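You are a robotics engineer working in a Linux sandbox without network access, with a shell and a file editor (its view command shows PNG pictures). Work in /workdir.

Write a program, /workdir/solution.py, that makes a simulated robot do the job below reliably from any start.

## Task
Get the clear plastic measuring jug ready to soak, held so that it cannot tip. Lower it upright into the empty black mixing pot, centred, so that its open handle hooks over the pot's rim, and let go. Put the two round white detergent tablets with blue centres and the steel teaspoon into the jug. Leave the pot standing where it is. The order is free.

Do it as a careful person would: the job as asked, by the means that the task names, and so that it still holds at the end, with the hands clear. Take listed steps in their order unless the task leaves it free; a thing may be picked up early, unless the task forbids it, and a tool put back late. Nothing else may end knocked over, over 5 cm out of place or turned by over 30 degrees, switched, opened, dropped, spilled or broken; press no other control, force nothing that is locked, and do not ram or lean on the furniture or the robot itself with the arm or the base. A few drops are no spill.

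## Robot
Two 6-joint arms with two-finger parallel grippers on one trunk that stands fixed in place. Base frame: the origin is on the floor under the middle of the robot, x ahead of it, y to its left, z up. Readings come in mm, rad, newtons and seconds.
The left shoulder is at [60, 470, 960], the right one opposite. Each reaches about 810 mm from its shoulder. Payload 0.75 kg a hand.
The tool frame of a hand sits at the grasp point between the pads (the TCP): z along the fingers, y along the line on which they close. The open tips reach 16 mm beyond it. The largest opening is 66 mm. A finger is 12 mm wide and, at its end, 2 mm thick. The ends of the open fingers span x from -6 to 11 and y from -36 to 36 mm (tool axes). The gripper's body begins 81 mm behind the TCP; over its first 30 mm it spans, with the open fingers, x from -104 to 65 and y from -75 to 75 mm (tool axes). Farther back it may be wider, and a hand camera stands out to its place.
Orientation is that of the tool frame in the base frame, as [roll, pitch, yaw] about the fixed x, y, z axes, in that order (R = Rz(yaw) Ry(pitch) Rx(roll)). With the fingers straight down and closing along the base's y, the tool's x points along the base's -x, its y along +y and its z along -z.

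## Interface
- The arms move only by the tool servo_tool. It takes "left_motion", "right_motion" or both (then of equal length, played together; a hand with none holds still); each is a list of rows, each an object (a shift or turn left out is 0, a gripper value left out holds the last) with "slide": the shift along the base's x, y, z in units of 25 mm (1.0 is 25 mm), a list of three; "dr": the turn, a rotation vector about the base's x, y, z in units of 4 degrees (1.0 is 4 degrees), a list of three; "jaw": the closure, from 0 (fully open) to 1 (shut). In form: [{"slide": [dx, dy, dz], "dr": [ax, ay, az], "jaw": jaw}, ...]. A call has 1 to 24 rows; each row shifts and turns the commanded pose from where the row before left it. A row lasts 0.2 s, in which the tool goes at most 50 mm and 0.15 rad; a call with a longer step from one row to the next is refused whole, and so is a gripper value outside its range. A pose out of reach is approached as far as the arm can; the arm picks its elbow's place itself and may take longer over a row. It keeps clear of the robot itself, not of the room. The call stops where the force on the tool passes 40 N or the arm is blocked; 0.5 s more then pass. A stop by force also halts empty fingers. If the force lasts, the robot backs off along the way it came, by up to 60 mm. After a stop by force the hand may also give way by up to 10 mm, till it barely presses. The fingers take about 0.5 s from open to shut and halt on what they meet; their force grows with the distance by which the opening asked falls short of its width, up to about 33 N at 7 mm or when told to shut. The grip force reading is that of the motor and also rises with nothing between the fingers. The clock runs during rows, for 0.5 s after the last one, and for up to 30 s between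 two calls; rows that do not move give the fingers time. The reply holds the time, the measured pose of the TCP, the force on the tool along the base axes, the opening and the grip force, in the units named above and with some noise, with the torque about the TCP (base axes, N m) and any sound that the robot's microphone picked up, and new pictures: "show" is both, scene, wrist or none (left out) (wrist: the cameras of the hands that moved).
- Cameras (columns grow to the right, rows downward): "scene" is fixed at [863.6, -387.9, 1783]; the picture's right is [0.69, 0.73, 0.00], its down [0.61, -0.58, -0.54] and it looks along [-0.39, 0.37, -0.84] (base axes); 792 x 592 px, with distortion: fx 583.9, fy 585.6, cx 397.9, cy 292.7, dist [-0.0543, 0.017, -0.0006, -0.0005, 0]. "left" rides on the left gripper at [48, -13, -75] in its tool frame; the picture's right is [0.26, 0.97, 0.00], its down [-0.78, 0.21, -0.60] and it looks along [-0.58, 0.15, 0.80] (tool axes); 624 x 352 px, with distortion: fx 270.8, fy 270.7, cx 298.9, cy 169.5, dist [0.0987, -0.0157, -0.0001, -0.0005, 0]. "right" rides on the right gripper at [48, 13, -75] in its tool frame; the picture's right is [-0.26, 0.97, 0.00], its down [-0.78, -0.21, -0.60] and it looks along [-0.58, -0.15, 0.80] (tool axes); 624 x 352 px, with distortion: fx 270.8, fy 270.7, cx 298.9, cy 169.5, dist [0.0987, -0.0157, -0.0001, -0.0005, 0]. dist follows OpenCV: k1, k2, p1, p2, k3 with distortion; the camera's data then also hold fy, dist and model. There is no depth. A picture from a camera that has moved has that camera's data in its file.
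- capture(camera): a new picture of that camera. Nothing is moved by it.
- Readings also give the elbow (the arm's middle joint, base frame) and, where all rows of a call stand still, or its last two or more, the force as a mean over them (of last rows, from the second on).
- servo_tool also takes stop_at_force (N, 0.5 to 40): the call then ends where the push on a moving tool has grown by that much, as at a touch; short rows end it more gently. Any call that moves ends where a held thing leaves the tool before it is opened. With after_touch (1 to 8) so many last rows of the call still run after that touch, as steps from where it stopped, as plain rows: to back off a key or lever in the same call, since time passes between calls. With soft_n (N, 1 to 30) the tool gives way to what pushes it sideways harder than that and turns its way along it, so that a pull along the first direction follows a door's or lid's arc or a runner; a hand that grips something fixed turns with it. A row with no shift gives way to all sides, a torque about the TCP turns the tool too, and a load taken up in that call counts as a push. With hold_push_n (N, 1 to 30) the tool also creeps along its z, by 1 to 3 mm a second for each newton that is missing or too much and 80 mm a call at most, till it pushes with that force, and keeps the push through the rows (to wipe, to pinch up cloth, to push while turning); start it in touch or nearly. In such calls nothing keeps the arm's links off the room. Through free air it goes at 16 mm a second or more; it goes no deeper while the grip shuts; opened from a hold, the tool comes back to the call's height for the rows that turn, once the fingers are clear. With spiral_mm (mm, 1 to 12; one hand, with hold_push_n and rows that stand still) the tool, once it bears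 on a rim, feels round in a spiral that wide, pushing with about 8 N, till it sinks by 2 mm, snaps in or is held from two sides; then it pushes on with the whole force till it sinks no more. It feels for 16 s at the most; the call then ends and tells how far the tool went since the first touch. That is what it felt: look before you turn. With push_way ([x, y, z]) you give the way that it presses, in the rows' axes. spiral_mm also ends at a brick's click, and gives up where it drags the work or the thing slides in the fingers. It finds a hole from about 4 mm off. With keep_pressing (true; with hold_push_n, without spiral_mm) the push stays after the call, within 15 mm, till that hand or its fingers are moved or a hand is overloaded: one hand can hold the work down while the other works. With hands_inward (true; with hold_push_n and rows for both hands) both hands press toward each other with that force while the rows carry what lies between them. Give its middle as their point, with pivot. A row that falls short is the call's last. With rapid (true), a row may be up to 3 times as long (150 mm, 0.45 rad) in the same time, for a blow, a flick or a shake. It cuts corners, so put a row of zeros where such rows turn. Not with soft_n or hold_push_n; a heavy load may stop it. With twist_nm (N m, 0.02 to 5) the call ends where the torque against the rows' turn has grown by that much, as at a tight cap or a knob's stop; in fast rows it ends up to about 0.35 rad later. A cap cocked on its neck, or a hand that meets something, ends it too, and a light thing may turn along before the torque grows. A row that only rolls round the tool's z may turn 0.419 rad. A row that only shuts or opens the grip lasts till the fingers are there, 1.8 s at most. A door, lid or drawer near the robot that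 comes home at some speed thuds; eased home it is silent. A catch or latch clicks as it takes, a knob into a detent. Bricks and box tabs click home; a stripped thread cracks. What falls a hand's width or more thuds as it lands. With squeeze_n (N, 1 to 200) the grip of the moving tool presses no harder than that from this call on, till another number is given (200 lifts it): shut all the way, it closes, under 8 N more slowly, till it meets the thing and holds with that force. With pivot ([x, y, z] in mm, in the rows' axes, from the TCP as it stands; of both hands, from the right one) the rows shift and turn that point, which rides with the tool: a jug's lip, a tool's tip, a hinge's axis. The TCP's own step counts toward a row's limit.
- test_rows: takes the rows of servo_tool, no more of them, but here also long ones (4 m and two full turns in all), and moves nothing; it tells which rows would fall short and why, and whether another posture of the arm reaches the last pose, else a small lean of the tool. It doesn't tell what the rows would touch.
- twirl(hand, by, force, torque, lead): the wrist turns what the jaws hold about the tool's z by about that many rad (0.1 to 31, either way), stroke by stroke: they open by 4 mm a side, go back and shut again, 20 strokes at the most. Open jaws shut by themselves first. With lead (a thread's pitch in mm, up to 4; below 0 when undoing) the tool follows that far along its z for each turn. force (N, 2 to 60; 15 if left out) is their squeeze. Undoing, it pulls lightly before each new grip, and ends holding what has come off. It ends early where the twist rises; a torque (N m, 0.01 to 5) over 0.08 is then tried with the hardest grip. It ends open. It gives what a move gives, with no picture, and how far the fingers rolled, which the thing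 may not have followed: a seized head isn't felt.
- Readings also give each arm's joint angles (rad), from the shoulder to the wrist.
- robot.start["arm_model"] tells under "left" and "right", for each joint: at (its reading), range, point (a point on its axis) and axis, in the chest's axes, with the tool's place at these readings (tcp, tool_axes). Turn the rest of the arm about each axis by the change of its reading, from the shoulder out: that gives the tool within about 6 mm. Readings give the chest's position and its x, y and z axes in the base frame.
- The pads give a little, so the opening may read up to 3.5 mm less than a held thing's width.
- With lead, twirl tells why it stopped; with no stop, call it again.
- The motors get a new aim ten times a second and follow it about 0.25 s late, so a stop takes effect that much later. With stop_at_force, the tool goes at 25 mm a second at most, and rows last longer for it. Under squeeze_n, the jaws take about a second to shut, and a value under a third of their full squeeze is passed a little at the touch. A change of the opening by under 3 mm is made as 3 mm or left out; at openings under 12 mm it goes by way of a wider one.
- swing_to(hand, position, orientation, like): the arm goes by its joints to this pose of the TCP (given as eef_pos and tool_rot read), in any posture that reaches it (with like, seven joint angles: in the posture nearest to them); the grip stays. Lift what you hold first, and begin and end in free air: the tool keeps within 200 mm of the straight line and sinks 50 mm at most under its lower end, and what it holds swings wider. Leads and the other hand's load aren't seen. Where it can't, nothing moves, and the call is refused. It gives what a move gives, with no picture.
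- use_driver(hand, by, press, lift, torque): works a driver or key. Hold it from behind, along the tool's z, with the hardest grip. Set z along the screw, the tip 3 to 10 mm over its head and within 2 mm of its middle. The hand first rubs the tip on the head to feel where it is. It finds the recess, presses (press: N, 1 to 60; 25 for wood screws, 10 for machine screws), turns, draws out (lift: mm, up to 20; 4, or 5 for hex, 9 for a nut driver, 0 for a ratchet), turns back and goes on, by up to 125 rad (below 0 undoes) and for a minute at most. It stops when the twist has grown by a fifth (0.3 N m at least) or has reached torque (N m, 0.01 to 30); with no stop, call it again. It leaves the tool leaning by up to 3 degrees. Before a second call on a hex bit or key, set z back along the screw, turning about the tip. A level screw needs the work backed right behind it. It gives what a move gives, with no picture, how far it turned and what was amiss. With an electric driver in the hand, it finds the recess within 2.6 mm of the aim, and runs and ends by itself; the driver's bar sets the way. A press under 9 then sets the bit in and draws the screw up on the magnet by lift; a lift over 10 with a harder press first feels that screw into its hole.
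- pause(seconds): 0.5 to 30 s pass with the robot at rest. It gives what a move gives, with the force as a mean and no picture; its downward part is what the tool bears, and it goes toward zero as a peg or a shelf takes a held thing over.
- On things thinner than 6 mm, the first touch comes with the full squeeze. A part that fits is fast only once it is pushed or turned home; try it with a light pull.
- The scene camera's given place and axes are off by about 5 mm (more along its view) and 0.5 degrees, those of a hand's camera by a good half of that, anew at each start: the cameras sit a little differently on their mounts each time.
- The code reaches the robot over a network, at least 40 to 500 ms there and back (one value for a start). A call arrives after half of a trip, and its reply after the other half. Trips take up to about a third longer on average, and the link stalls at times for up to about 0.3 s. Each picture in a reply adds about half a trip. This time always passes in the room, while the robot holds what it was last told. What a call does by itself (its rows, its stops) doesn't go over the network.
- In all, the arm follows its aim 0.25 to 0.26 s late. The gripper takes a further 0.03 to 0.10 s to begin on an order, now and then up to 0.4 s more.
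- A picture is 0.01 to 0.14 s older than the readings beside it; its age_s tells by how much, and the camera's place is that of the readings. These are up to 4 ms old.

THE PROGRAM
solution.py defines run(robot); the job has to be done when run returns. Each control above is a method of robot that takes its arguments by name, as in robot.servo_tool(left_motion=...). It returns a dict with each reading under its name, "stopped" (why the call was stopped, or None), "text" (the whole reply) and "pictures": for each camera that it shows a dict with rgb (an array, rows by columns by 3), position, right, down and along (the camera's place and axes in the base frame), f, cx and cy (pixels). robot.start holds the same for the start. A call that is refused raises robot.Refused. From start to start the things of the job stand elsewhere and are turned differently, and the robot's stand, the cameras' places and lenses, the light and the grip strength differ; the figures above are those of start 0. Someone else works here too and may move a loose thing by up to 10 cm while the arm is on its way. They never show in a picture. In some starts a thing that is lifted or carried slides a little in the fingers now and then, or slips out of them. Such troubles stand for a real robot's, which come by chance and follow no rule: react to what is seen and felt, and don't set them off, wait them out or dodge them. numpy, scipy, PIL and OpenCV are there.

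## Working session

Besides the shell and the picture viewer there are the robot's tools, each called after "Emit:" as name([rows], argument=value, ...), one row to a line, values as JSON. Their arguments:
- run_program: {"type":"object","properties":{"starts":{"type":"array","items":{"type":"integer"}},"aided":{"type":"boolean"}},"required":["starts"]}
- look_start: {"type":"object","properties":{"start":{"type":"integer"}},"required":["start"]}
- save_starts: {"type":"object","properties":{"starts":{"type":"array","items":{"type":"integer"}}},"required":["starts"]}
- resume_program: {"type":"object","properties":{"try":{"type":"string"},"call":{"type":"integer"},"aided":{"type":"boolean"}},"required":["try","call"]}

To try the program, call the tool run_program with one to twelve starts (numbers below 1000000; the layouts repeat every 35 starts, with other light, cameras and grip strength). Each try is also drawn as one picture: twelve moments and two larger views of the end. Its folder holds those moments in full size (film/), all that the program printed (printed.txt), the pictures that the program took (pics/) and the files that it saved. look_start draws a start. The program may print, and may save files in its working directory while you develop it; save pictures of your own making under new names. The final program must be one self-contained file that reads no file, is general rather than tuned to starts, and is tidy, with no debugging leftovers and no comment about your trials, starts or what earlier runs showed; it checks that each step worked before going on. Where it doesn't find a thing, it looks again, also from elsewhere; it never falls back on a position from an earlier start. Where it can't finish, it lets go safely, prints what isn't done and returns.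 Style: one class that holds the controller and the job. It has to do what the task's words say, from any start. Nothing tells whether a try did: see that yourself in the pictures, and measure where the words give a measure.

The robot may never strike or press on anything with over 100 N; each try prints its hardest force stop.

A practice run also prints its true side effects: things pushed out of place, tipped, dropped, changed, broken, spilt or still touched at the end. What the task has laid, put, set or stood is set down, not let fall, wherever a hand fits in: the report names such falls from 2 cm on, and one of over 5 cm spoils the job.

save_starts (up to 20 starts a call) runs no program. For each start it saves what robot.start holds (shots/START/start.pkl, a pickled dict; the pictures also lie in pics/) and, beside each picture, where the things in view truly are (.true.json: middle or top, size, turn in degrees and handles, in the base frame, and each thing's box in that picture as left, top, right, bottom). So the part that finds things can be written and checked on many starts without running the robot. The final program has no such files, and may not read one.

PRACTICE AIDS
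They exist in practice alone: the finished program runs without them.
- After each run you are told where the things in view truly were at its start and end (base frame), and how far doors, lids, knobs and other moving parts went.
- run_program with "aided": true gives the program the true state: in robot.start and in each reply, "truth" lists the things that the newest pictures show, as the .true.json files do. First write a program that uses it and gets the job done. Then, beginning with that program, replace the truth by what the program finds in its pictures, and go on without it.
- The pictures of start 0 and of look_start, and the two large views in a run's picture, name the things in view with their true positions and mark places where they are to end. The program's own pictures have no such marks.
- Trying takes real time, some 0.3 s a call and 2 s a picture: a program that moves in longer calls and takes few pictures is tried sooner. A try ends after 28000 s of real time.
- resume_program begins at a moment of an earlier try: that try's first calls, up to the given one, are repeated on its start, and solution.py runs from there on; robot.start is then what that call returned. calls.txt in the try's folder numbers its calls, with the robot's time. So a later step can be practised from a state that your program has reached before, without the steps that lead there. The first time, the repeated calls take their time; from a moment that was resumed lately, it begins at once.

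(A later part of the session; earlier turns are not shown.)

```bash
cd /workdir && cat src/e_job.py
```

```text
# ---------------------------------------------------------------- controller and job

SEAT = (21.0, 33.0)      # lowest and highest that the jug's base comes to rest above the pot's
OFF_CENTRE = 4.0         # with the jug this far toward its handle, its spout has as much room
OVER_RIM = POT_HEIGHT + 27
SKIM = 30.0              # how high the jug is carried where nothing is in its way
RELAY = 120.0            # the cost of setting the jug down for the other hand
AWKWARD = 330.0          # the cost from which a thing is dragged rather than grasped
ROUNDS = 18


def carried(jug, pot, offset, spin):
    """The jug's pose at this offset from the pot, turned by so much from how it stands."""
    return shift(place(pot.pose) + offset) @ turn(Z, spin) @ shift(-place(jug.pose)) @ jug.pose


def swept(jug, spot, spin, upright):
    """Poses that take the lying jug along the bench to a spot, turning and maybe raising it."""
    share = np.linspace(0, 1, 17)
    raising = turn(unit(np.cross(jug.pose[:3, 2], Z)), share * lean(jug.pose) * upright)
    poses = turn(Z, share * spin) @ raising @ shift(-place(jug.pose)) @ jug.pose
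    way = np.linspace(apply(jug.pose, 70 * Z), spot, len(share)) - apply(poses, 70 * Z)
    way[:, 2] = place(jug.pose)[2] - 50 * (1 - np.sin(lean(poses)))
    return shift(way) @ poses


def cheapest(options):
    return min(options, key=lambda option: option[0], default=(np.inf, None, None))


def feasible(plan):
    if plan.cost > 1000:
        raise RuntimeError('no hand can take the jug to the pot')
    return plan


def laden_hand(grip):
    """Points on the hand and on the jug that it holds, in tool axes."""
    return np.r_[hand_points(4), apply(grip, BODIES['jug'])]


class SoakJob:
    """A step that fails raises RuntimeError; the job then makes things safe, looks and tries anew."""

    def __init__(self, robot):
        self.robot = robot
        self.reading = robot.start
        self.things = []
        self.seat = None                     # the jug's pose in the pot's frame, once it is there
        self.left_at = None                  # the same, as measured when the jug was let go
        self.pot_afar = None                 # the pot's pose as the scene camera sees it
        self.jug_side = None                 # from the pot to where the jug first stood
        self.midst = None                    # the middle of the small things, as they first lay
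        self.lowerings = 0                   # how often the jug has been taken to the pot
        self.visits = []                     # arm and place, whenever a hand went for a thing
        self.vain_looks = []                 # name and place, whenever a hand found nothing there
        self.tried = []                      # tool poses of the grasps that have been tried
        self.fallen = set()                  # names of the things that may have fallen
        self.left_to_do = {'tablet': 2, 'spoon': 1}
        self.arms = [self.make_arm(side) for side in ('left', 'right')]
        self.scene_eye = np.array(robot.start['pictures']['scene']['position'], float)

    # ------------------------------------------------------------ moving

    def make_arm(self, side):
        start = self.robot.start
        shoulder = (np.array(start['chest position'])
                    + np.array(start['arm_model'][side]['point'][1]) @ np.array(start['chest axes']))
        arm = SimpleNamespace(side=side, shoulder=shoulder, held=None, grip=None, taken_at=None,
                              pot=None, home=shift(shoulder + [240, 0, 200]) @ attitude(0, 0, 0))
        arm.aim, arm.trail, arm.drag = self.tool(arm), np.zeros(6), np.zeros(6)
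        arm.camera = self.camera_mount(arm, start['pictures'][side])
        return arm

    def other(self, arm):
        return self.arms[arm is self.arms[0]]

    def tool(self, arm):
        roll, pitch, yaw = self.reading[arm.side + '_tool_rot']
        return (shift(self.reading[arm.side + '_eef_pos'])
                @ turn(Z, yaw) @ turn(Y, pitch) @ turn(X, roll))

    def opening(self, arm):
        return self.reading[arm.side + '_width']

    def joints(self, arm):
        return to_joints(arm.shoulder, self.tool(arm))

    def send(self, arm, rows, **options):
        """Plays the rows. Tells why they were stopped, if they were."""
        for first in range(0, len(rows), 24):
            try:
                self.reading = self.robot.servo_tool(
                    **{arm.side + '_motion': rows[first:first + 24]}, **options)
                stopped = self.reading['stopped']
            except self.robot.Refused as refusal:
                stopped = f'a move was refused: {refusal}'
            if stopped:
                arm.drag = np.zeros(6)
                arm.aim = self.aim_for(arm, self.joints(arm))
                return stopped
        return None

    def set_fingers(self, arm, opening, squeeze=200):
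        stopped = self.send(arm, [{'jaw': 1 - opening / 66}, {}], squeeze_n=squeeze)
        if stopped:
            raise RuntimeError(stopped)

    def aim_for(self, arm, q):
        """The pose to command so that the soft joints come to rest at these angles."""
        return nudged(to_frames(arm.shoulder, q + SAG + FRICTION * arm.drag)[1], arm.trail)

    def rows_along(self, arm, path):
        """Rows that lead through a list of joint angles."""
        before, rows = self.joints(arm), []
        for q in path:
            arm.drag = np.clip(arm.drag + (q - before) / 0.003, -1, 1)
            before, aim = q, self.aim_for(arm, q)
            d = difference(aim, arm.aim)
            count = int(max(norm(d[:3]) / 48, norm(d[3:]) / 0.145)) + 1
            rows += [{'slide': (d[:3] / 25 / count).tolist(),
                      'dr': (d[3:] / (4 * DEG) / count).tolist()}] * count
            arm.aim = aim
        return rows

    def follow(self, arm, path, learn=0.7):
        """Runs through joint angles, and learns how far the tool trails its aim."""
        for _ in range(6):
            stopped = self.send(arm, self.rows_along(arm, path))
            if not stopped or 'force' not in stopped or self.joints(arm)[2] > STRAIGHT:
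                break
            path = path[norm(path - self.joints(arm)).argmin():]
        if stopped or 'leant on' in self.reading['text']:
            raise RuntimeError(stopped or f'the {arm.side} arm touches something')
        miss = difference(to_frames(arm.shoulder, path[-1])[1], self.tool(arm))
        arm.trail = arm.trail + learn * miss
        if norm(miss[:3]) > 30 or norm(miss[3:]) > 10 * DEG:
            raise RuntimeError(f'the {arm.side} hand has not got where it was sent')

    def paced(self, arm, path, pace):
        """The same path of joint angles, in steps of at most `pace` mm, with gentle ends."""
        poses = to_frames(arm.shoulder, path)[1]
        steps = np.array([difference(b, a) for a, b in zip(poses, poses[1:])])
        lengths = [norm(steps[:, :3]), 300 * norm(steps[:, 3:]), 120 * norm(np.diff(path, axis=0))]
        way = np.r_[0, np.cumsum(np.max(lengths, 0) + 1e-6)]
        count = int(way[-1] / pace) + 3
        speed = np.minimum(np.minimum(np.arange(count) + 0.7, count - 0.3 - np.arange(count)), 2.7)
        at = np.cumsum(speed) / speed.sum() * way[-1]
        return np.stack([np.interp(at, way, angles) for angles in path.T], -1)

    def go_through(self, arm, poses, pace):
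        if slack(arm.shoulder, poses[-1]) < -0.04:
            raise RuntimeError('a pose is out of reach')
        path = to_joints(arm.shoulder, np.array([self.tool(arm), *poses]))
        self.follow(arm, self.paced(arm, path, pace))

    def glide(self, arm, goal, pace, within):
        """Moves the tool straight to the goal, and corrects until it is within so many mm."""
        start, trail = self.tool(arm), arm.trail
        steps = np.linspace(0, 1, 9)[1:, None] * difference(goal, start)
        self.go_through(arm, nudged(start, steps), pace)
        misses = []
        while True:
            d = difference(goal, self.tool(arm))
            misses.append(max(norm(d[:3]), 120 * norm(d[3:])))
            if misses[-1] < within or len(misses) > 6:
                return
            if len(misses) > 2 and min(misses[-2:]) > max(0.85 * misses[-3], 3.5):
                arm.trail = trail            # something bears the hand: do not press on
                return self.ease(arm)
            self.follow(arm, [to_joints(arm.shoulder, goal)])

    def approach(self, arm, goal, pace, within):
        """Glides to a goal where the hand is to touch nothing."""
        self.glide(arm, goal, pace, within)
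        if norm(place(self.tool(arm) - goal)) > 9:
            raise RuntimeError(f'something is in the way of the {arm.side} hand')

    def ease(self, arm):
        """Stops pressing, and stays."""
        self.follow(arm, [self.joints(arm)], learn=0)

    def feel_down(self, arm, goal, highest, lowest, firm):
        """Lowers the tool to where it is borne, between two heights reckoned from the goal.

        It goes along the faces of the fingers, so that what lies between them stays there, and
        counts as borne once it stays `firm` mm above its aim.
        """
        height, up = place(self.tool(arm) - goal)[2], Z - goal[2, 1] * goal[:3, 1]
        while height > lowest - firm:
            height -= 2
            step = shift(height * up / up[2]) @ goal
            self.follow(arm, [to_joints(arm.shoulder, step)], learn=0.3 * (height > highest))
            if place(self.tool(arm) - step)[2] > firm + shortfall(highest, height + firm):
                break
        self.ease(arm)

    def rise(self, arm, by):
        lifts = shift(np.linspace(0, by, 7)[1:, None] * Z)
        self.go_through(arm, pulled_in(arm.shoulder, lifts @ self.tool(arm), self.tool(arm)), 14)

    def low_route(self, arm, goal):
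        """Tool poses that take a held thing straight across the bench, no higher than it must."""
        ends = np.array([self.tool(arm), goal])
        poses = to_frames(arm.shoulder, np.linspace(*to_joints(arm.shoulder, ends), 20))[1]
        line = np.linspace(*place(ends @ arm.grip), 20)
        line[:, 2] = min(line[[0, -1], 2])
        lifts = shift(np.arange(0, 300, 12)[:, None, None] * Z)
        poses = pulled_in(arm.shoulder, lifts @ shift(line - place(poses @ arm.grip)) @ poses, *ends)
        barred = self.spare_room(arm, poses, goal, 45) < 0
        least = np.max(barred[:-1] * np.arange(1, len(lifts))[:, None], 0)
        least = np.max([least, np.r_[0, least[:-1]], np.r_[least[1:], 0]], 0)
        least = np.minimum(np.maximum.accumulate(least), np.maximum.accumulate(least[::-1])[::-1])
        return poses[least, range(len(line))]

    def routes(self, arm, goal):
        """Lists of tool poses by which the hand may go to the goal, the lowest first."""
        if arm.held:
            yield self.low_route(arm, goal)
        for level in np.arange(BENCH, BENCH + 400, 30):
            yield [pulled_in(arm.shoulder, shift(shortfall(place(T)[2], level) * Z) @ T, T)
                   for T in (self.tool(arm), goal)]

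    def travel(self, arm, goal):
        """Takes the hand to the goal by the first route that keeps clear, else by the clearest."""
        options = []
        for route in self.routes(arm, goal):
            q = to_joints(arm.shoulder, np.array([self.tool(arm), *route, goal]))
            q[1:-1] = np.clip(q[1:-1], LOWEST + 0.03, HIGHEST - 0.03)
            path = np.concatenate([np.linspace(a, b, 2 + int(12 * norm(b - a)))
                                   for a, b in zip(q, q[1:])])
            poses = to_frames(arm.shoulder, path)[1]
            room = self.spare_room(arm, poses, goal, 24 if arm.held else 45).min()
            options.append((room, path))
            if room > -3:
                break
        path = max(options, key=lambda option: option[0])[1]
        self.follow(arm, self.paced(arm, path, 30 if arm.held else 36))

    def away(self, arm):
        return norm(place(self.tool(arm) - arm.home)) > 40

    def park(self, arm):
        if self.away(arm):
            self.travel(arm, arm.home)

    # ------------------------------------------------------------ room to move

    def thing(self, name):
        return next((thing for thing in self.things if thing.name == name), None)

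    def body(self, arm):
        """Points on the hand and on what it holds, in tool axes."""
        held = [apply(arm.grip, BODIES[arm.held.name])] if arm.held else []
        return np.concatenate([hand_points(self.opening(arm)), *held])

    def arm_gap(self, arm, T, points):
        """Distance of points from an arm whose tool is at T."""
        wrist, body, tip = apply(T, [[0, 0, -HAND], [-20, 0, -110], TIP])
        return np.minimum.reduce([rod_gap(points, elbow_at(arm.shoulder, T), wrist) - LIMB,
                                  rod_gap(points, wrist, tip) - LIMB, norm(points - body) - 110])

    def gap(self, arm, points, but=()):
        """For each set of points, its least distance from the things and from the other arm."""
        gaps = [self.arm_gap(self.other(arm), self.tool(self.other(arm)), points)]
        for thing in self.things:
            if not any(thing is t for t in (arm.held, *but)):
                taper = 0.12 * (thing.name == 'pot')
                gaps += [drum_gap(points, *drum, taper) for drum in drums(thing)]
        return np.min([gap.min(-1) for gap in gaps], 0)

    def clearance(self, arm, poses, points, but=(), bench=BENCH):
        """For each tool pose, the room round the forearm and round points given in tool axes."""
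        forearm = np.linspace(elbow_at(arm.shoulder, poses), apply(poses, -HAND * Z), 9, axis=-2)
        points = apply(poses, points)
        return np.minimum.reduce([self.gap(arm, points, but), self.gap(arm, forearm) - LIMB,
                                  points[..., 2].min(-1) - bench])

    def spare_room(self, arm, poses, goal, wanted):
        """How much more room than wanted there is on the way; less is wanted near its ends."""
        points = self.body(arm)
        for T in (self.tool(arm), goal):
            wanted = np.minimum(wanted, self.clearance(arm, T, points) + norm(place(poses - T)) / 4)
        return self.clearance(arm, poses, points) - wanted

    def effort(self, arm, poses, start):
        """A measure of how far the joints turn between two poses."""
        return norm(to_joints(arm.shoulder, poses) - to_joints(arm.shoulder, start))

    # ------------------------------------------------------------ seeing

    def camera_mount(self, arm, picture):
        """The camera's pose in tool axes, corrected by where it sees the fingertips."""
        view, T = find_edges(make_view(picture)), self.tool(arm)
        spread = [7] * 3 + [0.004] * 3
        fingers, quality = track([view], finger_outline(self.opening(arm)), T, spread)
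        camera = shift(view.eye - (place(fingers - T) if quality > 0.65 else 0))
        camera[:3, :3] = view.axes
        return inverse(T) @ camera
< truncated lines 302-691 >
...[2]))
        self.approach(arm, jug.pose @ grasp, 6, 2)
        self.grip(arm, jug, inverse(jug.pose) @ self.tool(arm))
        stages = [72, SEAT[1] + 11]
        if self.seat is None:
            low, high = self.jug_route(plan, arm.grip)
            arm.taken_at = shift(-SKIM * Z) @ low[-1]
            self.go_through(arm, np.r_[low, high], 16)
            if plan.offset[2] < POT_HEIGHT:  # it is set down for the other hand to take it on
                arm.taken_at = shift(-SKIM * Z) @ high[-1]
                return self.make_safe()
            stages = [POT_HEIGHT + 20, POT_HEIGHT + 9, 108] + stages
        else:
            self.rise(arm, 20)
        self.lowerings, self.left_at = self.lowerings + 1, None
        jug.pose = self.tool(arm) @ arm.grip
        over = carried(jug, pot, OVER_RIM * Z, 0) @ inverse(arm.grip)
        self.post_watcher(self.other(arm), pot, [over, shift(-POT_HEIGHT * Z) @ over])
        cameras = [SimpleNamespace(arm=viewer, pot=self.pot_afar, off=15)
                   for viewer in (None, self.other(arm))]
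        self.lower_jug(arm, cameras, stages)
        seen = self.sight_jug(arm, cameras, 4)
        if lean(seen) > 2 * DEG:             # the fingers weigh on the rim and rock the jug
            self.glide(arm, shift(55 * lean(seen) * Z) @ self.tool(arm), 5, 1.5)
        jug.pose = pot.pose @ seen
        self.let_go(arm)
        self.rise(arm, 50)
        self.left_at = self.jug_from_pot(cameras, seen, 4)

    def plan_righting(self, arms):
        """The easiest plan to stand the lying jug up by its rim, or else to turn it by its handle."""
        jug, home = self.thing('jug'), place(self.thing('pot').pose) + self.jug_side
        nearest = min((arm.shoulder for arm in self.arms), key=lambda at: norm(at - home))
        plans = [SimpleNamespace(cost=np.inf)]
        for arm, kind in itertools.product(arms, ('jug', 'handle')):
            grasps, costs = self.grasp_costs(arm, jug, kind)
            grasps, costs = grasps[np.argsort(costs)[:200]], np.sort(costs)[:200]
            for share, spin in grid([0.3, 0.65, 1], range(-150, 151, 15)) if len(costs) else ():
                spot = share * home + (1 - share) * apply(jug.pose, 70 * Z)
                path = swept(jug, spot, spin * DEG, upright=kind == 'jug')
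                poses = path[:, None] @ grasps
                jumps = np.abs(np.diff(to_joints(arm.shoulder, poses), axis=0)).max((0, 2))
                cost, grasp = cheapest(zip(
                    costs + strain(arm.shoulder, *poses[1:]) + 1000 * (jumps > 0.8), grasps))
                room = self.clearance(arm, path[3:] @ grasp, laden_hand(inverse(grasp)), [jug], 0)
                cost += 10 * shortfall(room.min(), 12) + abs(spin) / 10 - 40 * share
                if kind == 'handle':         # its mouth is to face an arm
                    cost += 400 - 200 * unit(nearest - spot) @ path[-1, :3, 2]
                plans.append(SimpleNamespace(cost=cost, arm=arm, kind=kind, grasp=grasp, path=path))
        return feasible(min(plans, key=lambda plan: plan.cost))

    def right_jug(self):
        """Stands the lying jug up, or turns it so that this can be done next."""
        jug, plan = self.thing('jug'), self.plan_righting(self.arms)
        self.size_up(plan.arm, jug, plan.grasp)
        plan = self.plan_righting([plan.arm])
        arm, grasp = plan.arm, plan.grasp
        self.close_in(arm, jug, plan.kind, grasp, 75, 45)
        if plan.kind == 'handle':
            self.glide(arm, jug.pose @ grasp @ shift(-16 * Z), 6, 2)
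            self.feel_down(arm, jug.pose @ grasp, 6, 0, 6)
        else:
            self.approach(arm, jug.pose @ grasp, 6, 2)
        self.grip(arm, jug, inverse(jug.pose) @ self.tool(arm))
        poses = shift(place(jug.pose - plan.path[0])) @ plan.path @ inverse(arm.grip)
        self.go_through(arm, shift(14 * Z) @ poses, 10)
        arm.taken_at = poses[-1]
        self.make_safe()

    def seated(self):
        """Whether the jug is home in the pot. It is set straight once or twice if it leans."""
        return (self.seat is not None and place(self.seat)[2] < SEAT[1] + 7
                and lean(self.seat) < (4.5 + 1.5 * self.lowerings) * DEG)

    # ------------------------------------------------------------ the tablets and the spoon

    def plan_release(self, arm, name, grip, start):
        """Cost, entry pose and release pose that take a held thing as deep as the hand fits."""
        held, mouth = apply(grip, BODIES[name]), apply(self.thing('jug').pose, JUG_HEIGHT * Z)
        azimuth, tilt, roll = grid(range(-45, 46, 15), range(0, 86, 6), range(-160, 181, 20)).T * DEG
        R = attitude(heading(mouth - arm.shoulder) + azimuth, tilt, roll)
        R = shift(-apply(R, held.mean(0))) @ R
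        R = R[(norm(apply(R, held)[..., :2]).max(-1) < 50)
              & (slack(arm.shoulder, shift(mouth - 15 * Z) @ R) > 0)]
        if not len(R):
            return cheapest([])
        poses = (shift(grid(*[range(-16, 17, 8)] * 2, [0]))[:, None] @ R).reshape(-1, 4, 4)
        hand = hand_points(48 if name == 'tablet' else 20)
        points = apply(poses, np.r_[held, hand]).astype(np.float32)
        height = (mouth_floor(points) - points[..., 2]).max(-1)
        lowest = points[:, :len(held), 2].min(-1) + height
        over_mouth = norm(points[:, :len(held), :2]).max(-1) < 42
        release = shift(mouth + (height[:, None] - JUG_HEIGHT) * Z) @ poses
        entry = shift(shortfall(lowest, JUG_HEIGHT + 28)[:, None] * Z) @ release
        costs = (lowest + strain(arm.shoulder, release, entry)
                 + 1000 * ~(over_mouth | (lowest < JUG_HEIGHT - 45))
                 + 6 * self.effort(arm, release, start))
        return cheapest(zip(costs, entry, release))

    def plan_loading(self, arms, thing):
        """Cost, arm and grasp with which a thing goes into the jug most easily."""
        options = []
        for arm in arms:
            grasps, costs = self.grasp_costs(arm, thing, thing.name)
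            if thing.name == 'spoon':
                costs += 120 * grasps[:, 2, 1] ** 2 - 50 * np.abs(grasps[:, 0, 2])
                kinds = 2 * (grasps[:, 0, 2] > 0) + (grasps[:, 0, 0] > 0)
            else:
                costs += 40 * (1 + grasps[:, 2, 2]) + 60 * (apply(grasps, TIP)[:, 2] > 7)
                kinds = to_joints(arm.shoulder, thing.pose @ grasps)[:, 5] // 2
            for kind in set(kinds):
                best = np.where(kinds == kind, costs, np.inf).argmin()
                release = self.plan_release(arm, thing.name, inverse(grasps[best]),
                                            thing.pose @ grasps[best])
                options.append((costs[best] + release[0], arm, grasps[best]))
        return cheapest(options)

    def plan_drag(self, arms, thing, drag):
        """Cost, arm and press with which a thing is dragged most easily."""
        options = []
        for arm in arms:
            presses, costs = self.grasp_costs(arm, thing, 'press', drag)
            options += [(cost, arm, press) for cost, press in zip(costs, presses)]
        return cheapest(options)

    def draw_in(self, thing):
        """Drags the spoon, if it can, toward where the small things first lay."""
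        way = (self.midst - place(thing.pose)) * [1, 1, 0]
        drag = unit(way) * min(norm(way), 55)
        cost, arm, press = self.plan_drag(self.arms, thing, drag)
        if cost > 1000 or norm(drag) < 25:
            return False
        self.park(self.other(arm))
        self.size_up(arm, thing, press)
        cost, _, press = self.plan_drag([arm], thing, drag)
        if cost > 1000:
            raise RuntimeError(f'the {arm.side} hand cannot reach the {thing.name}')
        self.close_in(arm, thing, 'press', press, 60, 34)
        self.glide(arm, shift(12 * Z) @ thing.pose @ press, 6, 2)
        self.feel_down(arm, thing.pose @ press, 8, -10, 6)
        poses = shift(np.linspace(0, drag, 6) - 8 * Z) @ self.tool(arm)
        self.follow(arm, self.paced(arm, to_joints(arm.shoulder, poses), 5), learn=0)
        self.rise(arm, 40)
        return True

    def pick_up(self, arm, thing, grasp):
        self.size_up(arm, thing, grasp)
        cost, _, grasp = self.plan_loading([arm], thing)
        if cost > 1000:
            raise RuntimeError(f'the {arm.side} hand cannot take the {thing.name} to the jug')
        self.left_to_do[thing.name] = max(self.left_to_do[thing.name], 1)
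        cant = abs(grasp[2, 1])
        self.close_in(arm, thing, thing.name, grasp, 60, 26 + 32 * cant ** 2)
        goal = thing.pose @ grasp
        if thing.name == 'spoon':
            self.glide(arm, goal @ shift(-(10 + 20 * cant ** 2) * Z), 5, 2)
            self.feel_down(arm, goal, 5 + 8 * cant, -10, 6)
            if cant > 0.1:                   # the lower finger leaves the bench as the fingers close
                self.set_fingers(arm, 13)
                self.feel_down(arm, goal, 5, -10, 6)
        else:
            self.approach(arm, goal, 6, 2.5)
        self.grip(arm, thing, grasp)
        lifted = shift(8 * Z) @ self.tool(arm)
        self.go_through(arm, [lifted, lifted @ shift(-45 * Z)], 14)
        self.check_grip(arm)

    def refind_stack(self, view, off, askew):
        """The pose in a view of the pot that holds the jug, from their rims, and its quality."""
        rims = np.r_[ring(78.4, POT_HEIGHT, 60), ring(71.2, POT_HEIGHT, 30),
                     loop(apply(self.seat, jug_rim()[:, :3]))]
        return track([view], rims, self.thing('pot').pose, [off, off, off, askew, askew, 0])

    def look_into_jug(self, arm):
        """Notes where this arm has to take things, and checks that the jug still sits as it did."""
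        jug, pot = self.thing('jug'), self.thing('pot')
        view = self.go_and_look(arm, apply(jug.pose, JUG_HEIGHT * Z), 200, self.tool(arm),
                                [jug, pot], steep=300)
        arm.pot, quality = self.refind_stack(view, 12, 0.03)
        if quality < CLEAR['pot']:
            raise RuntimeError('the pot with the jug is not where it was')
        self.realign(pot, arm.pot)

    def look_at_load(self, arm):
        """Sees how the thing lies in the fingers. Gives the view, with the thing masked out."""
        view, thing = self.look(arm), arm.held
        if thing.name == 'spoon' and self.opening(arm) < 3.2:       # it has rolled onto its faces
            roll = turn(X, np.arctan(arm.grip[1, 1] / (1e-9 - arm.grip[1, 2])))
            arm.grip = arm.grip @ shift(10 * Z) @ roll @ shift(-10 * Z)
        T, quality = track([view], thing.outline, self.tool(arm) @ arm.grip, [3, 3, 3, 0.1, 0.1, 0.1])
        if quality > FAINT[thing.name]:
            arm.grip = inverse(self.tool(arm)) @ T
        hide(view, apply(self.tool(arm) @ arm.grip, BODIES[thing.name]))
        return find_edges(view)

    def put_in_jug(self, arm):
        thing, jug, pot = arm.held, self.thing('jug'), self.thing('pot')
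        self.look_at_load(arm)
        self.realign(pot, arm.pot)
        mouth = apply(jug.pose, JUG_HEIGHT * Z)
        cost, entry, release = self.plan_release(arm, thing.name, arm.grip, self.tool(arm))
        if cost > 1000:
            raise RuntimeError(f'the {thing.name} lies badly in the fingers')
        self.travel(arm, entry)
        self.check_grip(arm)
        T, quality = self.refind_stack(self.look_at_load(arm), 5, 0.015)
        if quality < CLEAR['pot']:
            afar = self.refind(self.look(), pot, self.pot_afar, 4, 0.003)
            if afar is None or norm(place(afar - self.pot_afar)) > 7:
                raise RuntimeError('the pot is not where it was')
        if quality > 0.3:
            self.realign(pot, T)
        error = shift(apply(jug.pose, JUG_HEIGHT * Z) - mouth)
        self.glide(arm, error @ entry, 8, 3)
        self.glide(arm, error @ release, 8, 3)
        self.check_grip(arm)
        self.let_go(arm)
        self.things = [other for other in self.things if other is not thing]
        self.left_to_do[thing.name] -= 1
        if not self.left_to_do[thing.name]:
            self.fallen.discard(thing.name)
        self.rise(arm, shortfall(apply(release, TIP)[2], mouth[2] + 30))

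    def load(self, thing, limit):
        """Puts a thing into the jug, unless the cost of that is over the limit."""
        cost, arm, grasp = self.plan_loading(self.arms, thing)
        if cost > limit:
            return False
        self.park(self.other(arm))
        if arm.pot is None:
            self.look_into_jug(arm)
        self.pick_up(arm, thing, grasp)
        self.put_in_jug(arm)
        self.look_into_jug(arm)
        return True

    def load_jug(self):
        """Deals with what is known to lie on the bench, the easy things first. False if it cannot."""
        def order(thing):
            return self.failures(thing, self.arms), thing.name == 'spoon', place(thing.pose)[0]

        loose = sorted((thing for thing in self.small_things() if order(thing)[0] < 6), key=order)
        return (any([self.load(thing, AWKWARD) for thing in loose])
                or any(self.draw_in(thing) for thing in loose if thing.name == 'spoon')
                or any(self.load(thing, 1000) for thing in loose))

    # ------------------------------------------------------------ the whole job

    def next_steps(self):
        """Looks over the bench and does what can be done. Tells whether to go on or to end."""
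        for _ in range(2):
            self.survey({})
            if self.thing('pot') and self.thing('jug'):
                break
        else:
            return 'end'
        if lies(self.thing('jug')):
            self.right_jug()
            return 'go on'
        if not self.seated():
            self.seat_jug()
            return 'go on'
        if self.load_jug():
            return 'go on'
        if any(self.count(name) < left for name, left in self.left_to_do.items()):
            self.survey(self.left_to_do)
            if self.seated() and self.load_jug():
                return 'go on'
        return 'end'

    def run(self):
        for _ in range(ROUNDS):
            outcome = self.attempt(self.next_steps)
            if outcome is None:
                self.make_safe()
            elif outcome == 'end':
                break
        for arm in self.arms:
            self.attempt(self.park, arm)
        undone = [] if self.seated() else ['the jug is not seen standing upright in the pot']
        for name, left in self.left_to_do.items():
            if self.count(name):
                undone.append(f'{self.count(name)} {name}(s) still on the bench')
            if left > self.count(name):
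                undone.append(f'{left - self.count(name)} {name}(s) not found, '
                              'and not seen to go into the jug')
        print('Not done: ' + '; '.join(undone) if undone else
              'Done: the jug stands in the pot, with both tablets and the teaspoon in it.')


def run(robot):
    SoakJob(robot).run()
```

```bash
cd /workdir && sed -n 300,695p src/e_job.py
```

```text
        camera[:3, :3] = view.axes
        return inverse(T) @ camera

    def look(self, viewer=None):
        """A view from an arm's camera, or from the scene camera, with the robot masked out."""
        name = viewer.side if viewer else 'scene'
        view = make_view(self.robot.capture(camera=name)['pictures'][name])
        for arm in self.arms:
            T = self.tool(arm)
            if arm is viewer:
                view.eye = place(T @ arm.camera)
            else:
                around = grid([-35, 35], [-35, 35], [-35, 35])
                wrist = apply(T, around - HAND * Z)
                hide(view, np.r_[elbow_at(arm.shoulder, T) + around, wrist])
                hide(view, np.r_[apply(T, grid([-35, 55], [-75, 75], [-75])), wrist])
                hide(view, apply(T, HOUSING))
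            for part in finger_parts(self.opening(arm)):
                hide(view, apply(T, part))
        return find_edges(view)

    def viewpoints(self, arm, target, distance, aim):
        """Tool poses from which the hand's camera sees the target, with their sights and costs."""
        azimuth, tilt, roll = grid(range(-75, 76, 15), range(-24, 73, 8), range(-150, 181, 30)).T * DEG
        R = attitude(heading(target - arm.shoulder) + azimuth, tilt, roll)
        sights = apply(R, arm.camera[:3, :3] @ unit(np.array(aim, float)))
        poses = shift(target - distance * sights - apply(R, place(arm.camera))) @ R
        keep = (slack(arm.shoulder, poses) > 0.1) & (sights[:, 2] < -0.1)
        room = self.clearance(arm, poses[keep], self.body(arm)[::3])
        keep[keep] = room > 20
        if not keep.any():
            raise RuntimeError('the hand cannot look there')
        costs = shortfall(room[room > 20], 60) ** 2 / 10 + strain(arm.shoulder, poses[keep]) / 2
        return poses[keep], sights[keep], costs

    def go_and_look(self, arm, target, distance, like, seen=(), steep=40):
        """Looks down at the target from a pose that is much like the given one."""
        poses, sights, costs = self.viewpoints(arm, target, distance, (0, -0.12, 1))
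        lines = target - sights[:, None] * np.linspace(40, distance, 8)[:, None]
        costs += (shortfall(self.gap(arm, lines, seen), 30) + steep * (1 + sights[:, 2])
                  + 15 * self.effort(arm, poses, like))
        self.set_fingers(arm, 66)
        self.travel(arm, poses[costs.argmin()])
        return self.look(arm)

    def refind(self, view, thing, prior, off, askew):
        """The thing's pose in a view, if it is about `off` mm from where it was expected."""
        for wide, least in ((off, FAINT), (2 * off, CLEAR)):
            spread = [wide, wide, min(wide, 8), askew, askew, (askew + 0.02) * (thing.name in HANDLED)]
            T, quality = track([view], thing.outline, prior, spread)
            if (quality > least[thing.name] and norm(place(T - prior)) < 10 + 2.5 * off
                    and (quality > 0.7 or looks_like(view, thing.name, T, if_hidden=True))):
                return T
        return None

    def bench_views(self):
        """Views of the bench: first the scene camera's, then the hands' from several places."""
        for arm in self.arms:
            self.park(arm)
        yield self.look()
        for x, inward in ((560, 330), (420, 430), (680, 250), (520, 120)):
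            for arm in self.arms:
                target = np.array([x, arm.shoulder[1] - inward * np.sign(arm.shoulder[1]), BENCH])
                yield self.go_and_look(arm, target, 400, arm.home, self.things)
                self.park(arm)

    def small_things(self):
        return [thing for thing in self.things if thing.name in self.left_to_do]

    def count(self, name):
        return sum(thing.name == name for thing in self.things)

    def note(self, name, things, most=1):
        """Adds the found things that are not known yet, up to so many of the kind."""
        for thing in things:
            thing.quality -= 0.08 * sum(what == name and norm(at - place(thing.pose)) < 40
                                        for what, at in self.vain_looks)
        for thing in clearest_first(things):
            apart = {name: 34, 'pot': 75 * (name != 'jug')}
            if self.count(name) < most and all(
                    norm(place(thing.pose - known.pose)[:2]) >= apart.get(known.name, 0)
                    for known in self.things):
                self.things.append(thing)

    def anchor(self, view, pot):
        """Shifts a view so that it sees the pot where the pot is known to be."""
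        T = self.refind(view, pot, pot.pose, 20, 0.04)
        if T is not None:
            view.eye = view.eye + apply(pot.pose - T, POT_HEIGHT / 2 * Z) * [1, 1, 0]

    def survey(self, needed):
        """Finds everything anew, and keeps looking while one of the needed things is missing."""
        self.things, self.seat = [], None
        for arm in self.arms:
            arm.pot = None
        for view in self.bench_views():
            if self.thing('pot'):
                self.anchor(view, self.thing('pot'))
            else:
                self.note('pot', search(view, 'pot', last=self.pot_afar))
            pot = self.thing('pot')
            if pot and not self.thing('jug'):
                beside = [jug for jug in search(view, 'jug') if norm(place(jug.pose - pot.pose)) > 100]
                inside = search_pot(view, pot.pose, self.left_at) if self.lowerings else []
                self.note('jug', clearest_first(beside + inside))
                if self.visits and not self.thing('jug'):
                    self.note('jug', search_lying(view, place(pot.pose) + self.jug_side))
                if any(jug is self.thing('jug') for jug in inside):
                    self.seat = inverse(pot.pose) @ self.thing('jug').pose
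            if pot:
                self.pot_afar = pot.pose
                hide(view, apply(pot.pose, np.r_[60 * circle(12), 77 * circle(12) + POT_HEIGHT * Z]))
            for name, most in (('tablet', 2), ('spoon', 1)):
                self.note(name, search(view, name, name in self.fallen), most)
            if self.midst is None and self.small_things():
                self.midst = np.mean([place(thing.pose) for thing in self.small_things()], 0)
            if all(self.count(name) >= n for name, n in {'pot': 1, 'jug': 1, **needed}.items()):
                return

    # ------------------------------------------------------------ taking and letting go

    def failures(self, thing, arms):
        """How often these arms have gone for a thing where it still lies."""
        return sum(any(arm is a for a in arms) and norm(at - place(thing.pose)) < 30
                   for arm, at in self.visits)

    def grasp_costs(self, arm, thing, kind, drag=None):
        """The grasps of this kind that the arm can reach on a thing, and what each costs."""
        grasps, hand = GRASPS[kind], hand_points(OPENING[kind])
        if thing.outline is UPTURNED['spoon']:       # its neck lies on the bench, its bowl is a dome
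            grasps = grasps[grasps[:, 0, 3] < 0] if kind == 'press' else shift(-28 * X) @ grasps
        poses = thing.pose @ grasps
        costs = strain(arm.shoulder, poses, poses @ shift(-60 * Z))
        grasps, poses, costs = grasps[costs < 1000], poses[costs < 1000], costs[costs < 1000]
        bench = shift(place(thing.pose) - 50 * Z) if lies(thing) else thing.pose
        gap = np.minimum.reduce([
            self.clearance(arm, poses, hand, [thing], bench=0),
            *(self.clearance(arm, poses @ shift(-back * Z), hand_points(66), [thing], bench=0) + 2
              for back in (25, 45, 70)),
            apply(inverse(bench) @ poses, hand[hand[:, 2] < -50])[..., 2].min(-1) + 4])
        if kind == 'jug':
            gap = np.minimum(gap, rod_gap(apply(grasps, hand), HANDLE[0], HANDLE[6]).min(-1) - 6)
        if kind == 'press':
            gap = np.minimum(gap, self.clearance(arm, shift(drag) @ poses, hand, [thing], bench=0))
            costs += strain(arm.shoulder, shift(drag) @ poses)
        costs += shortfall(gap, 18) ** 2 / 3 + 25 * shortfall(gap, 10) + 1000 * (gap < 3)
        sight = unit(place(thing.pose) - place(poses @ shift(-26 * Z) @ arm.camera))
        costs += 150 * shortfall(-sight[:, 2], 0.5) * (thing.name == 'spoon')
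        costs += 100 * self.failures(thing, [arm])
        for T in self.tried:
            costs += 15 * (norm(place(poses - T)) < 30) * (self.effort(arm, poses, T) < 0.3)
        return grasps, costs + 2 * self.effort(arm, poses, self.tool(arm))

    def size_up(self, arm, thing, grasp):
        """Takes a first look at a thing from the hand that is to grasp it."""
        self.visits.append((arm, place(thing.pose)))
        middle = apply(thing.pose, BODIES[thing.name]).mean(0)
        around = [thing, self.thing('pot')] if self.seat is not None and thing.name == 'jug' else [thing]
        view = self.go_and_look(arm, middle, 300 if thing.name == 'jug' else 220,
                                thing.pose @ grasp, around)
        self.follow_up(view, thing, 14, 0.04)

    def follow_up(self, view, thing, off, askew):
        T = self.refind(view, thing, thing.pose, off, askew)
        if T is None:
            if thing.name in self.left_to_do:
                self.vain_looks.append((thing.name, place(thing.pose)))
            raise RuntimeError(f'the {thing.name} is not where it was')
        self.realign(thing, T)

    def realign(self, thing, T):
        """Takes T as the thing's pose. All else shifts with it, as the error is the viewer's."""
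        top = DRUMS[thing.name][0][2] * Z
        error = shift(apply(T, top) - apply(thing.pose, top))
        for other in self.things:
            other.pose = T if other is thing else error @ other.pose
        if thing.name == 'pot' and self.seat is not None:
            self.thing('jug').pose = T @ self.seat

    def close_in(self, arm, thing, kind, grasp, far, near):
        """Brings the open fingers to within `near` mm of the grasp, looking again as they come."""
        self.tried.append(thing.pose @ grasp)
        self.travel(arm, thing.pose @ grasp @ shift(-far * Z))
        self.follow_up(self.look(arm), thing, 7, 0.025)
        for _ in range(3):
            before = thing.pose @ grasp
            self.approach(arm, before @ shift(-near * Z), 12, 2.5)
            self.follow_up(self.look(arm), thing, 3, 0.012)
            if norm(apply(thing.pose @ grasp, TIP) - apply(before, TIP)) < 5:
                break
        self.set_fingers(arm, OPENING[kind])

    def holds(self, arm):
        low, high = HELD_OPENING[arm.held.name]
        return low < self.opening(arm) < high

    def check_grip(self, arm):
        if not self.holds(arm):
            raise RuntimeError(f'the {arm.held.name} is not in the fingers')

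    def grip(self, arm, thing, grasp):
        self.set_fingers(arm, 0, 18 if thing.name == 'tablet' else 200)
        arm.held, arm.grip, arm.taken_at = thing, inverse(grasp), self.tool(arm)
        self.check_grip(arm)

    def let_go(self, arm):
        self.set_fingers(arm, min(self.opening(arm) + (8 if self.opening(arm) > 20 else 15), 66))
        arm.held = None

    def put_back(self, arm):
        """Sets what the hand holds down where it was taken."""
        above = shift(14 * Z) @ arm.taken_at
        if norm(place(self.tool(arm) - arm.taken_at)[:2]) > 30:
            if arm.held.name == 'jug':
                start, end = self.tool(arm) @ arm.grip, above @ arm.grip
                level = max(place(start)[2], place(end)[2] + OVER_RIM - 10)
                self.go_through(arm, self.arch(arm, arm.grip, start, end, level), 16)
            else:
                self.rise(arm, 20 + 2 * shortfall(self.clearance(arm, self.tool(arm), self.body(arm)), 10))
                self.travel(arm, pulled_in(arm.shoulder, shift(20 * Z) @ above, above))
        self.glide(arm, above, 8, 4)
        self.feel_down(arm, arm.taken_at, 10, -8, 4)
        arm.held.pose = self.tool(arm) @ arm.grip
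        self.let_go(arm)

    def make_safe(self):
        """Empties the hands and draws them back."""
        self.fallen |= {arm.held.name for arm in self.arms if arm.held}
        for arm in sorted(self.arms, key=lambda arm: arm.held is not None):
            for _ in range(3):
                if arm.held and self.holds(arm):
                    self.attempt(self.put_back, arm)
            if arm.held or self.opening(arm) < 10:
                self.attempt(self.let_go, arm)
            if self.away(arm):
                self.attempt(self.rise, arm, 70)
                self.attempt(self.park, arm)

    def attempt(self, step, *arguments):
        """Runs a step. Gives its result, or None if it failed."""
        try:
            return step(*arguments)
        except (RuntimeError, self.robot.Refused) as trouble:
            print('Trouble:', trouble)
            return None

    # ------------------------------------------------------------ the jug

    def arch(self, arm, grip, start, end, level):
        """Tool poses that take the upright jug up to a level, across and down to its end pose."""
        a, b = place(start), place(end)
        corners = [a, [*a[:2], level], [*b[:2], level], b]
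        points = np.concatenate([np.linspace(p, q, 10) for p, q in zip(corners, corners[1:])])
        spins = np.clip(np.linspace(-1, 2, 30), 0, 1) * difference(end, start)[5]
        poses = shift(points) @ turn(Z, spins) @ shift(-a) @ start @ inverse(grip)
        return pulled_in(arm.shoulder, poses, poses[0], poses[-1])

    def jug_route(self, plan, grip):
        """The way of the hand in two parts: low over the bench as far as is safe, then higher."""
        arm, jug = plan.arm, self.thing('jug')
        taken, goal = jug.pose @ inverse(grip), carried(jug, self.thing('pot'), plan.offset, plan.spin)
        way = np.linspace(0, 1, 25)[:, None] * place(goal - jug.pose) * [1, 1, 0]
        low = pulled_in(arm.shoulder, shift(way + SKIM * Z) @ taken, taken)
        free = self.clearance(arm, low, laden_hand(grip), [jug], bench=0) > 35
        low = low[:max(np.cumprod(free).sum(), 1)]
        return low, self.arch(arm, grip, low[-1] @ grip, goal, place(goal)[2])

    def can_carry(self, plan):
        grip = inverse(plan.grasp)
        low, high = self.jug_route(plan, grip)
        path = np.r_[low, high]
        room = self.clearance(plan.arm, high, laden_hand(grip), [self.thing('jug')])
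        wanted = min(8 if plan.offset[2] > POT_HEIGHT else 25, room[0] - 1)
        return (slack(plan.arm.shoulder, path).min() > 0 and room.min() > wanted
                and np.abs(np.diff(to_joints(plan.arm.shoulder, path), axis=0)).max() < 1)

    def easiest_carry(self, arm, offset):
        """The plan by which an arm takes the jug to this offset from the pot and lowers it there."""
        jug, pot = self.thing('jug'), self.thing('pot')
        may_turn = self.seat is None and offset[2] > POT_HEIGHT
        spins = np.arange(-150, 151, 10) * DEG if may_turn else np.zeros(1)
        ends = carried(jug, pot, offset, spins)
        turning = 6 * np.abs(spins)
        for thing in self.small_things():    # the handle must not bar the way to them
            turning += shortfall(norm(place(ends @ shift(95 * X) - thing.pose)[:, :2]), 135)
        grasps, costs = self.grasp_costs(arm, jug, 'jug')
        poses, over = jug.pose @ grasps, ends[:, None] @ grasps
        # A jug that slips swings toward the pinched side, and on the near side the bench ends.
        costs += 40 * shortfall(unit(place(poses - jug.pose)[:, :2])[:, 0], 0.3)
        costs += 1.5 * (apply(grasps, TIP)[:, 2] - 120) + 120 * shortfall(-grasps[:, 2, 2], 0.8) ** 1.5
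        effort = self.effort(arm, over, poses)
        costs = (costs + turning[:, None] + 4 * effort + 1000 * (effort > 4)
                 + strain(arm.shoulder, over, shift(-min(offset[2], POT_HEIGHT) * Z) @ over)
                 + np.minimum(strain(arm.shoulder, shift(20 * Z) @ over), 200))
        for i, j in zip(*np.unravel_index(np.argsort(costs, None)[:150], costs.shape)):
            plan = SimpleNamespace(cost=costs[i, j], arm=arm, grasp=grasps[j], offset=offset,
                                   spin=spins[i])
            if plan.cost < 1000 and (self.seat is not None or self.can_carry(plan)):
                return plan
        return SimpleNamespace(cost=np.inf)

    def plan_carry(self):
        """The easiest plan to take the jug to the pot, or to where the other hand can take it on."""
        jug, pot = self.thing('jug'), self.thing('pot')
        if self.jug_side is None:
            self.jug_side = place(jug.pose - pot.pose) * [1, 1, 0]
        plans = [self.easiest_carry(arm, OVER_RIM * Z) for arm in self.arms]
        if self.seat is None and min(plan.cost for plan in plans) > RELAY:
            standing = jug.pose
            for arm, share in itertools.product(self.arms, (0.7, 0.8, 0.9, 1)):
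                plans.append(self.easiest_carry(arm, share * self.jug_side + SKIM * Z))
                jug.pose = carried(jug, pot, share * self.jug_side, 0)
                plans[-1].cost += RELAY + self.easiest_carry(self.other(arm), OVER_RIM * Z).cost
                jug.pose = standing
        return feasible(min(plans, key=lambda plan: plan.cost))

    def post_watcher(self, watcher, pot, carrier_poses):
        """Sets the free hand where its camera sees the pot from the side, out of the way."""
        target, carrier = place(pot.pose) + 165 * Z, self.other(watcher)
        poses, sights, costs = self.viewpoints(watcher, target, 310, Z)
        points = apply(poses, self.body(watcher)[::3])
        lines = target - sights[:, None] * np.linspace(60, 310, 6)[:, None]
        for T in carrier_poses:
            costs += shortfall(self.arm_gap(carrier, T, points).min(-1), 70) ** 2 / 20
            costs += shortfall(self.arm_gap(carrier, T, lines).min(-1), 40) / 2
        to_scene = unit(self.scene_eye - target)
        scene_line = target + to_scene * np.linspace(0, 400, 9)[:, None]
        costs += [shortfall(self.arm_gap(watcher, T, scene_line).min(), 90) / 2 for T in poses]
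        costs += (100 * np.abs(sights[:, 2] + 0.6) + 30 * (unit(sights[:, :2]) @ unit(to_scene[:2])) ** 2
                  + 8 * self.effort(watcher, poses, watcher.home)
                  + 40 * np.abs(apply(poses, watcher.camera[:3, 0]) - place(poses))[:, 2])
        self.set_fingers(watcher, 66)
        self.travel(watcher, poses[costs.argmin()])

    def jug_from_pot(self, cameras, expected, off):
        """The jug's pose in the pot's frame. A camera's error drops out, as it sees both."""
        views = []
        for camera in cameras:
            view = self.look(camera.arm)
            pot = self.refind(view, self.thing('pot'), camera.pot, camera.off,
                              0.003 + 0.003 * camera.off * bool(camera.arm))
            if pot is not None:
                camera.pot, camera.off, to_pot = pot, 4, inverse(pot)
                view.eye, view.axes = apply(to_pot, view.eye), to_pot[:3, :3] @ view.axes
                views.append(view)
        if not views:
            raise RuntimeError('the pot is not where it was')
        near, wide = (track(views, jug_outside(place(expected)[2]), expected,
                            [s, s, s, 0.005 * s, 0.005 * s, 0.06]) for s in (off, 16))
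        pose, quality = near if near[1] > wide[1] - 0.02 - 0.06 * (off < 10) else wide
        if quality < FAINT['jug'] - 0.03:
            raise RuntimeError('the jug is not seen over the pot')
        return pose

    def sight_jug(self, arm, cameras, off):
        """Sees the held jug against the pot, and notes both as this arm has to reckon them."""
        self.check_grip(arm)
        pot, held = self.thing('pot'), self.tool(arm) @ arm.grip
        seen = self.jug_from_pot(cameras, inverse(pot.pose) @ held, off)
        self.realign(pot, shift(place(held - seen)))
        arm.grip = inverse(self.tool(arm)) @ pot.pose @ seen
        return seen

    def easiest_turn(self, arm, in_pot):
        """The tool pose for this pose of the jug, turned about the pot if that is hard to reach."""
        spins = np.arange(-24, 25, 4) * DEG
        poses = self.thing('pot').pose @ turn(Z, spins) @ in_pot @ inverse(arm.grip)
        return poses[np.argmin(strain(arm.shoulder, poses) + 150 * np.abs(spins)
                               + 8 * norm(place(pulled_in(arm.shoulder, poses) - poses)))]

    def lower_jug(self, arm, cameras, stages):
        """Centres the jug at each of these heights in turn, then lowers it until the pot bears it."""
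        for step in range(14):
            seen = self.sight_jug(arm, cameras, 4 if step else 15)
            centred = turn(Z, heading(seen[:3, 0])) @ shift(OFF_CENTRE * X)
            if norm(place(centred - seen)[:2]) < 4.5 and lean(seen) < 2.5 * DEG:
                stages = stages[1:]
            height = stages[0] if stages else SEAT[1] + 4
            goal = self.easiest_turn(arm, shift(height * Z) @ centred)
            self.glide(arm, goal, 7, 2)
            if not stages:
                return self.feel_down(arm, goal, -3, SEAT[0] - SEAT[1] - 2, 2.5)
        raise RuntimeError('the jug could not be centred')

    def seat_jug(self):
        """Takes the jug by its rim and stands it in the pot, or sets it straight there."""
        jug, pot = self.thing('jug'), self.thing('pot')
        plan = self.plan_carry()
        self.size_up(plan.arm, jug, plan.grasp)
        plan = feasible(self.easiest_carry(plan.arm, plan.offset))
        arm, grasp = plan.arm, plan.grasp
        self.close_in(arm, jug, 'jug', grasp, 75, 30 + (JUG_HEIGHT - 13 - apply(grasp, TIP)[2]))
        self.approach(arm, jug.pose @ grasp, 6, 2)
        self.grip(arm, jug, inverse(jug.pose) @ self.tool(arm))
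        stages = [72, SEAT[1] + 11]
        if self.seat is None:
```

Emit:
resume_program(try="035_start0", call=32, aided=true)

```text
start 0: the program ran to its end; ended at 438 s after 187 calls; force stops 1, the hardest at 40 N; side effects: none; picture: runs/036_start0/film.png
truly, at the start (base frame, mm): measuring jug middle [549.0, 142.0, 932.0], turned -129.0 degrees; mixing pot middle [358.0, 16.0, 927.0], turned 127.0 degrees; detergent tablet middle [643.0, -92.0, 868.0], turned 45.0 degrees; detergent tablet middle [519.0, -119.0, 868.0], turned -168.0 degrees; teaspoon middle [635.0, -246.0, 867.0], turned 149.0 degrees
truly, at the end (base frame, mm): measuring jug middle [534.0, 148.0, 932.0], turned -44.0 degrees; mixing pot middle [353.0, 11.0, 927.0], turned 125.0 degrees; detergent tablet middle [676.0, -126.0, 868.0], turned 81.0 degrees; detergent tablet middle [519.0, -119.0, 868.0], turned -168.0 degrees; teaspoon middle [635.0, -246.0, 867.0], turned 149.0 degrees
truly, parts that move: front right carcass screw slides from -1 (shut) to 23 (open) mm: 0 at the start, 0 to 0 on the way, 0 at the end; back right carcass screw slides from -1 (shut) to 23 (open) mm: 0 at the start, 0 to 0 on the way, 0 at the end; vice jaw slides from -2 (shut) to 55 (open) mm: -2 at the start, -2 to -2 on the way, -2 at the end; sealant gun rod slides from -1 (shut) to 70 (open) mm: -0 at the start, -0 to -0 on the way, -0 at the end; front left carcass screw slides from -1 (shut) to 23 (open) mm: 0 at the start, 0 to 0 on the way, 0 at the end
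upright
```

View /workdir/runs/036_start0/film.png

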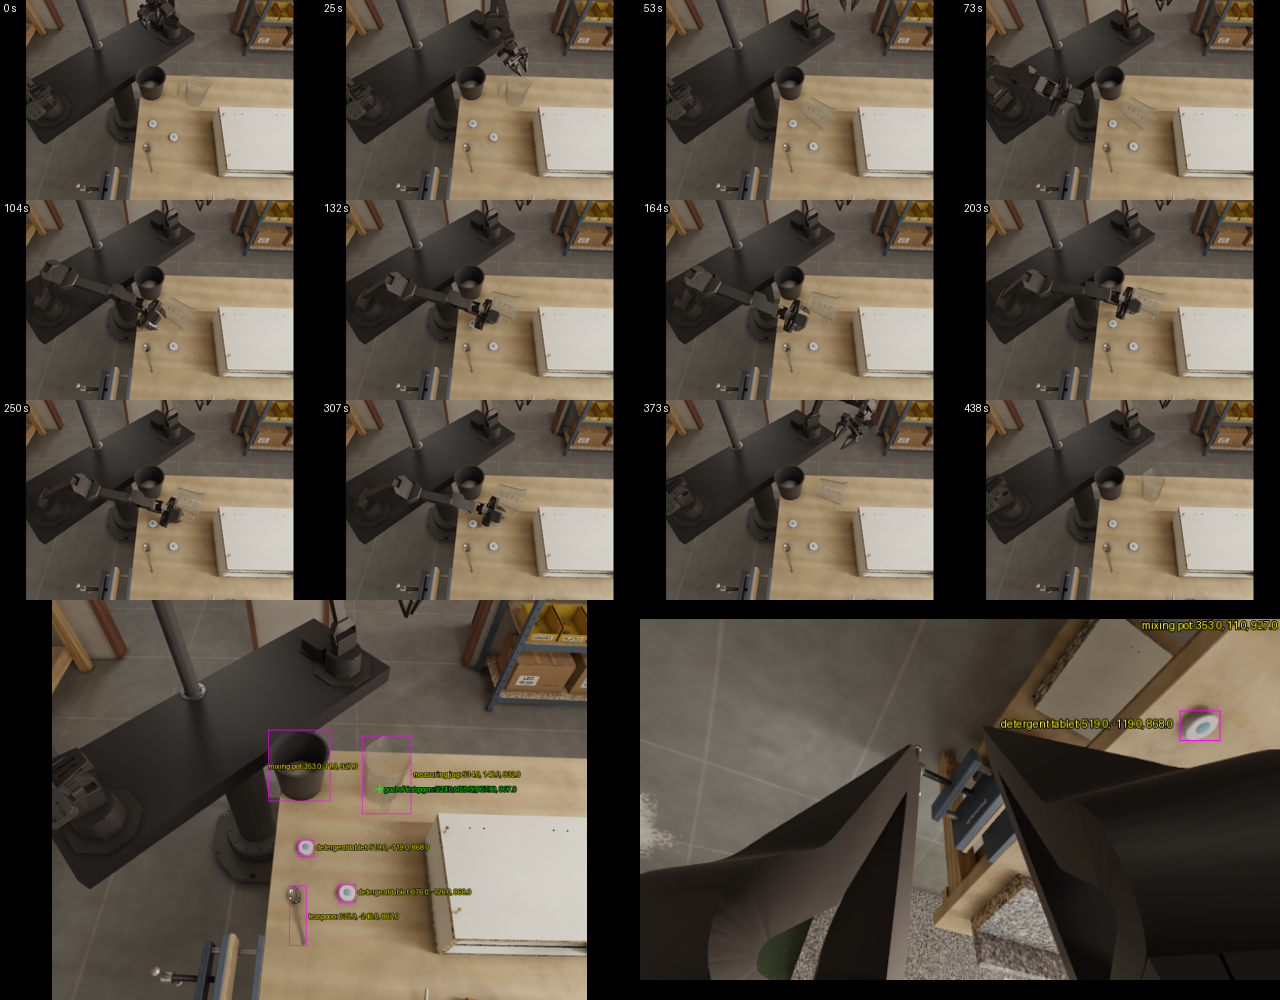

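Emit:
resume_program(try="035_start6", call=26, aided=true)

```text
start 6: the program ran to its end; ended at 140 s after 40 calls; force stops 0; side effects: none; picture: runs/037_start6/film.png
truly, at the start (base frame, mm): measuring jug middle [526.0, 196.0, 932.0], turned 85.0 degrees; mixing pot middle [369.0, 61.0, 927.0], turned -125.0 degrees; detergent tablet middle [643.0, -92.0, 868.0], turned 45.0 degrees; detergent tablet middle [546.0, -137.0, 868.0], turned -58.0 degrees; teaspoon middle [674.0, -267.0, 867.0], turned -43.0 degrees
truly, at the end (base frame, mm): measuring jug middle [516.0, 200.0, 932.0], turned 123.0 degrees; mixing pot middle [370.0, 61.0, 927.0], turned -125.0 degrees; detergent tablet middle [643.0, -92.0, 868.0], turned 45.0 degrees; detergent tablet middle [546.0, -137.0, 868.0], turned -58.0 degrees; teaspoon middle [674.0, -267.0, 867.0], turned -43.0 degrees
truly, parts that move: front right carcass screw slides from -1 (shut) to 23 (open) mm: 0 at the start, 0 to 0 on the way, 0 at the end; vice jaw slides from -2 (shut) to 55 (open) mm: -2 at the start, -2 to -2 on the way, -2 at the end
Trouble: the jug is not where it was
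upright
```

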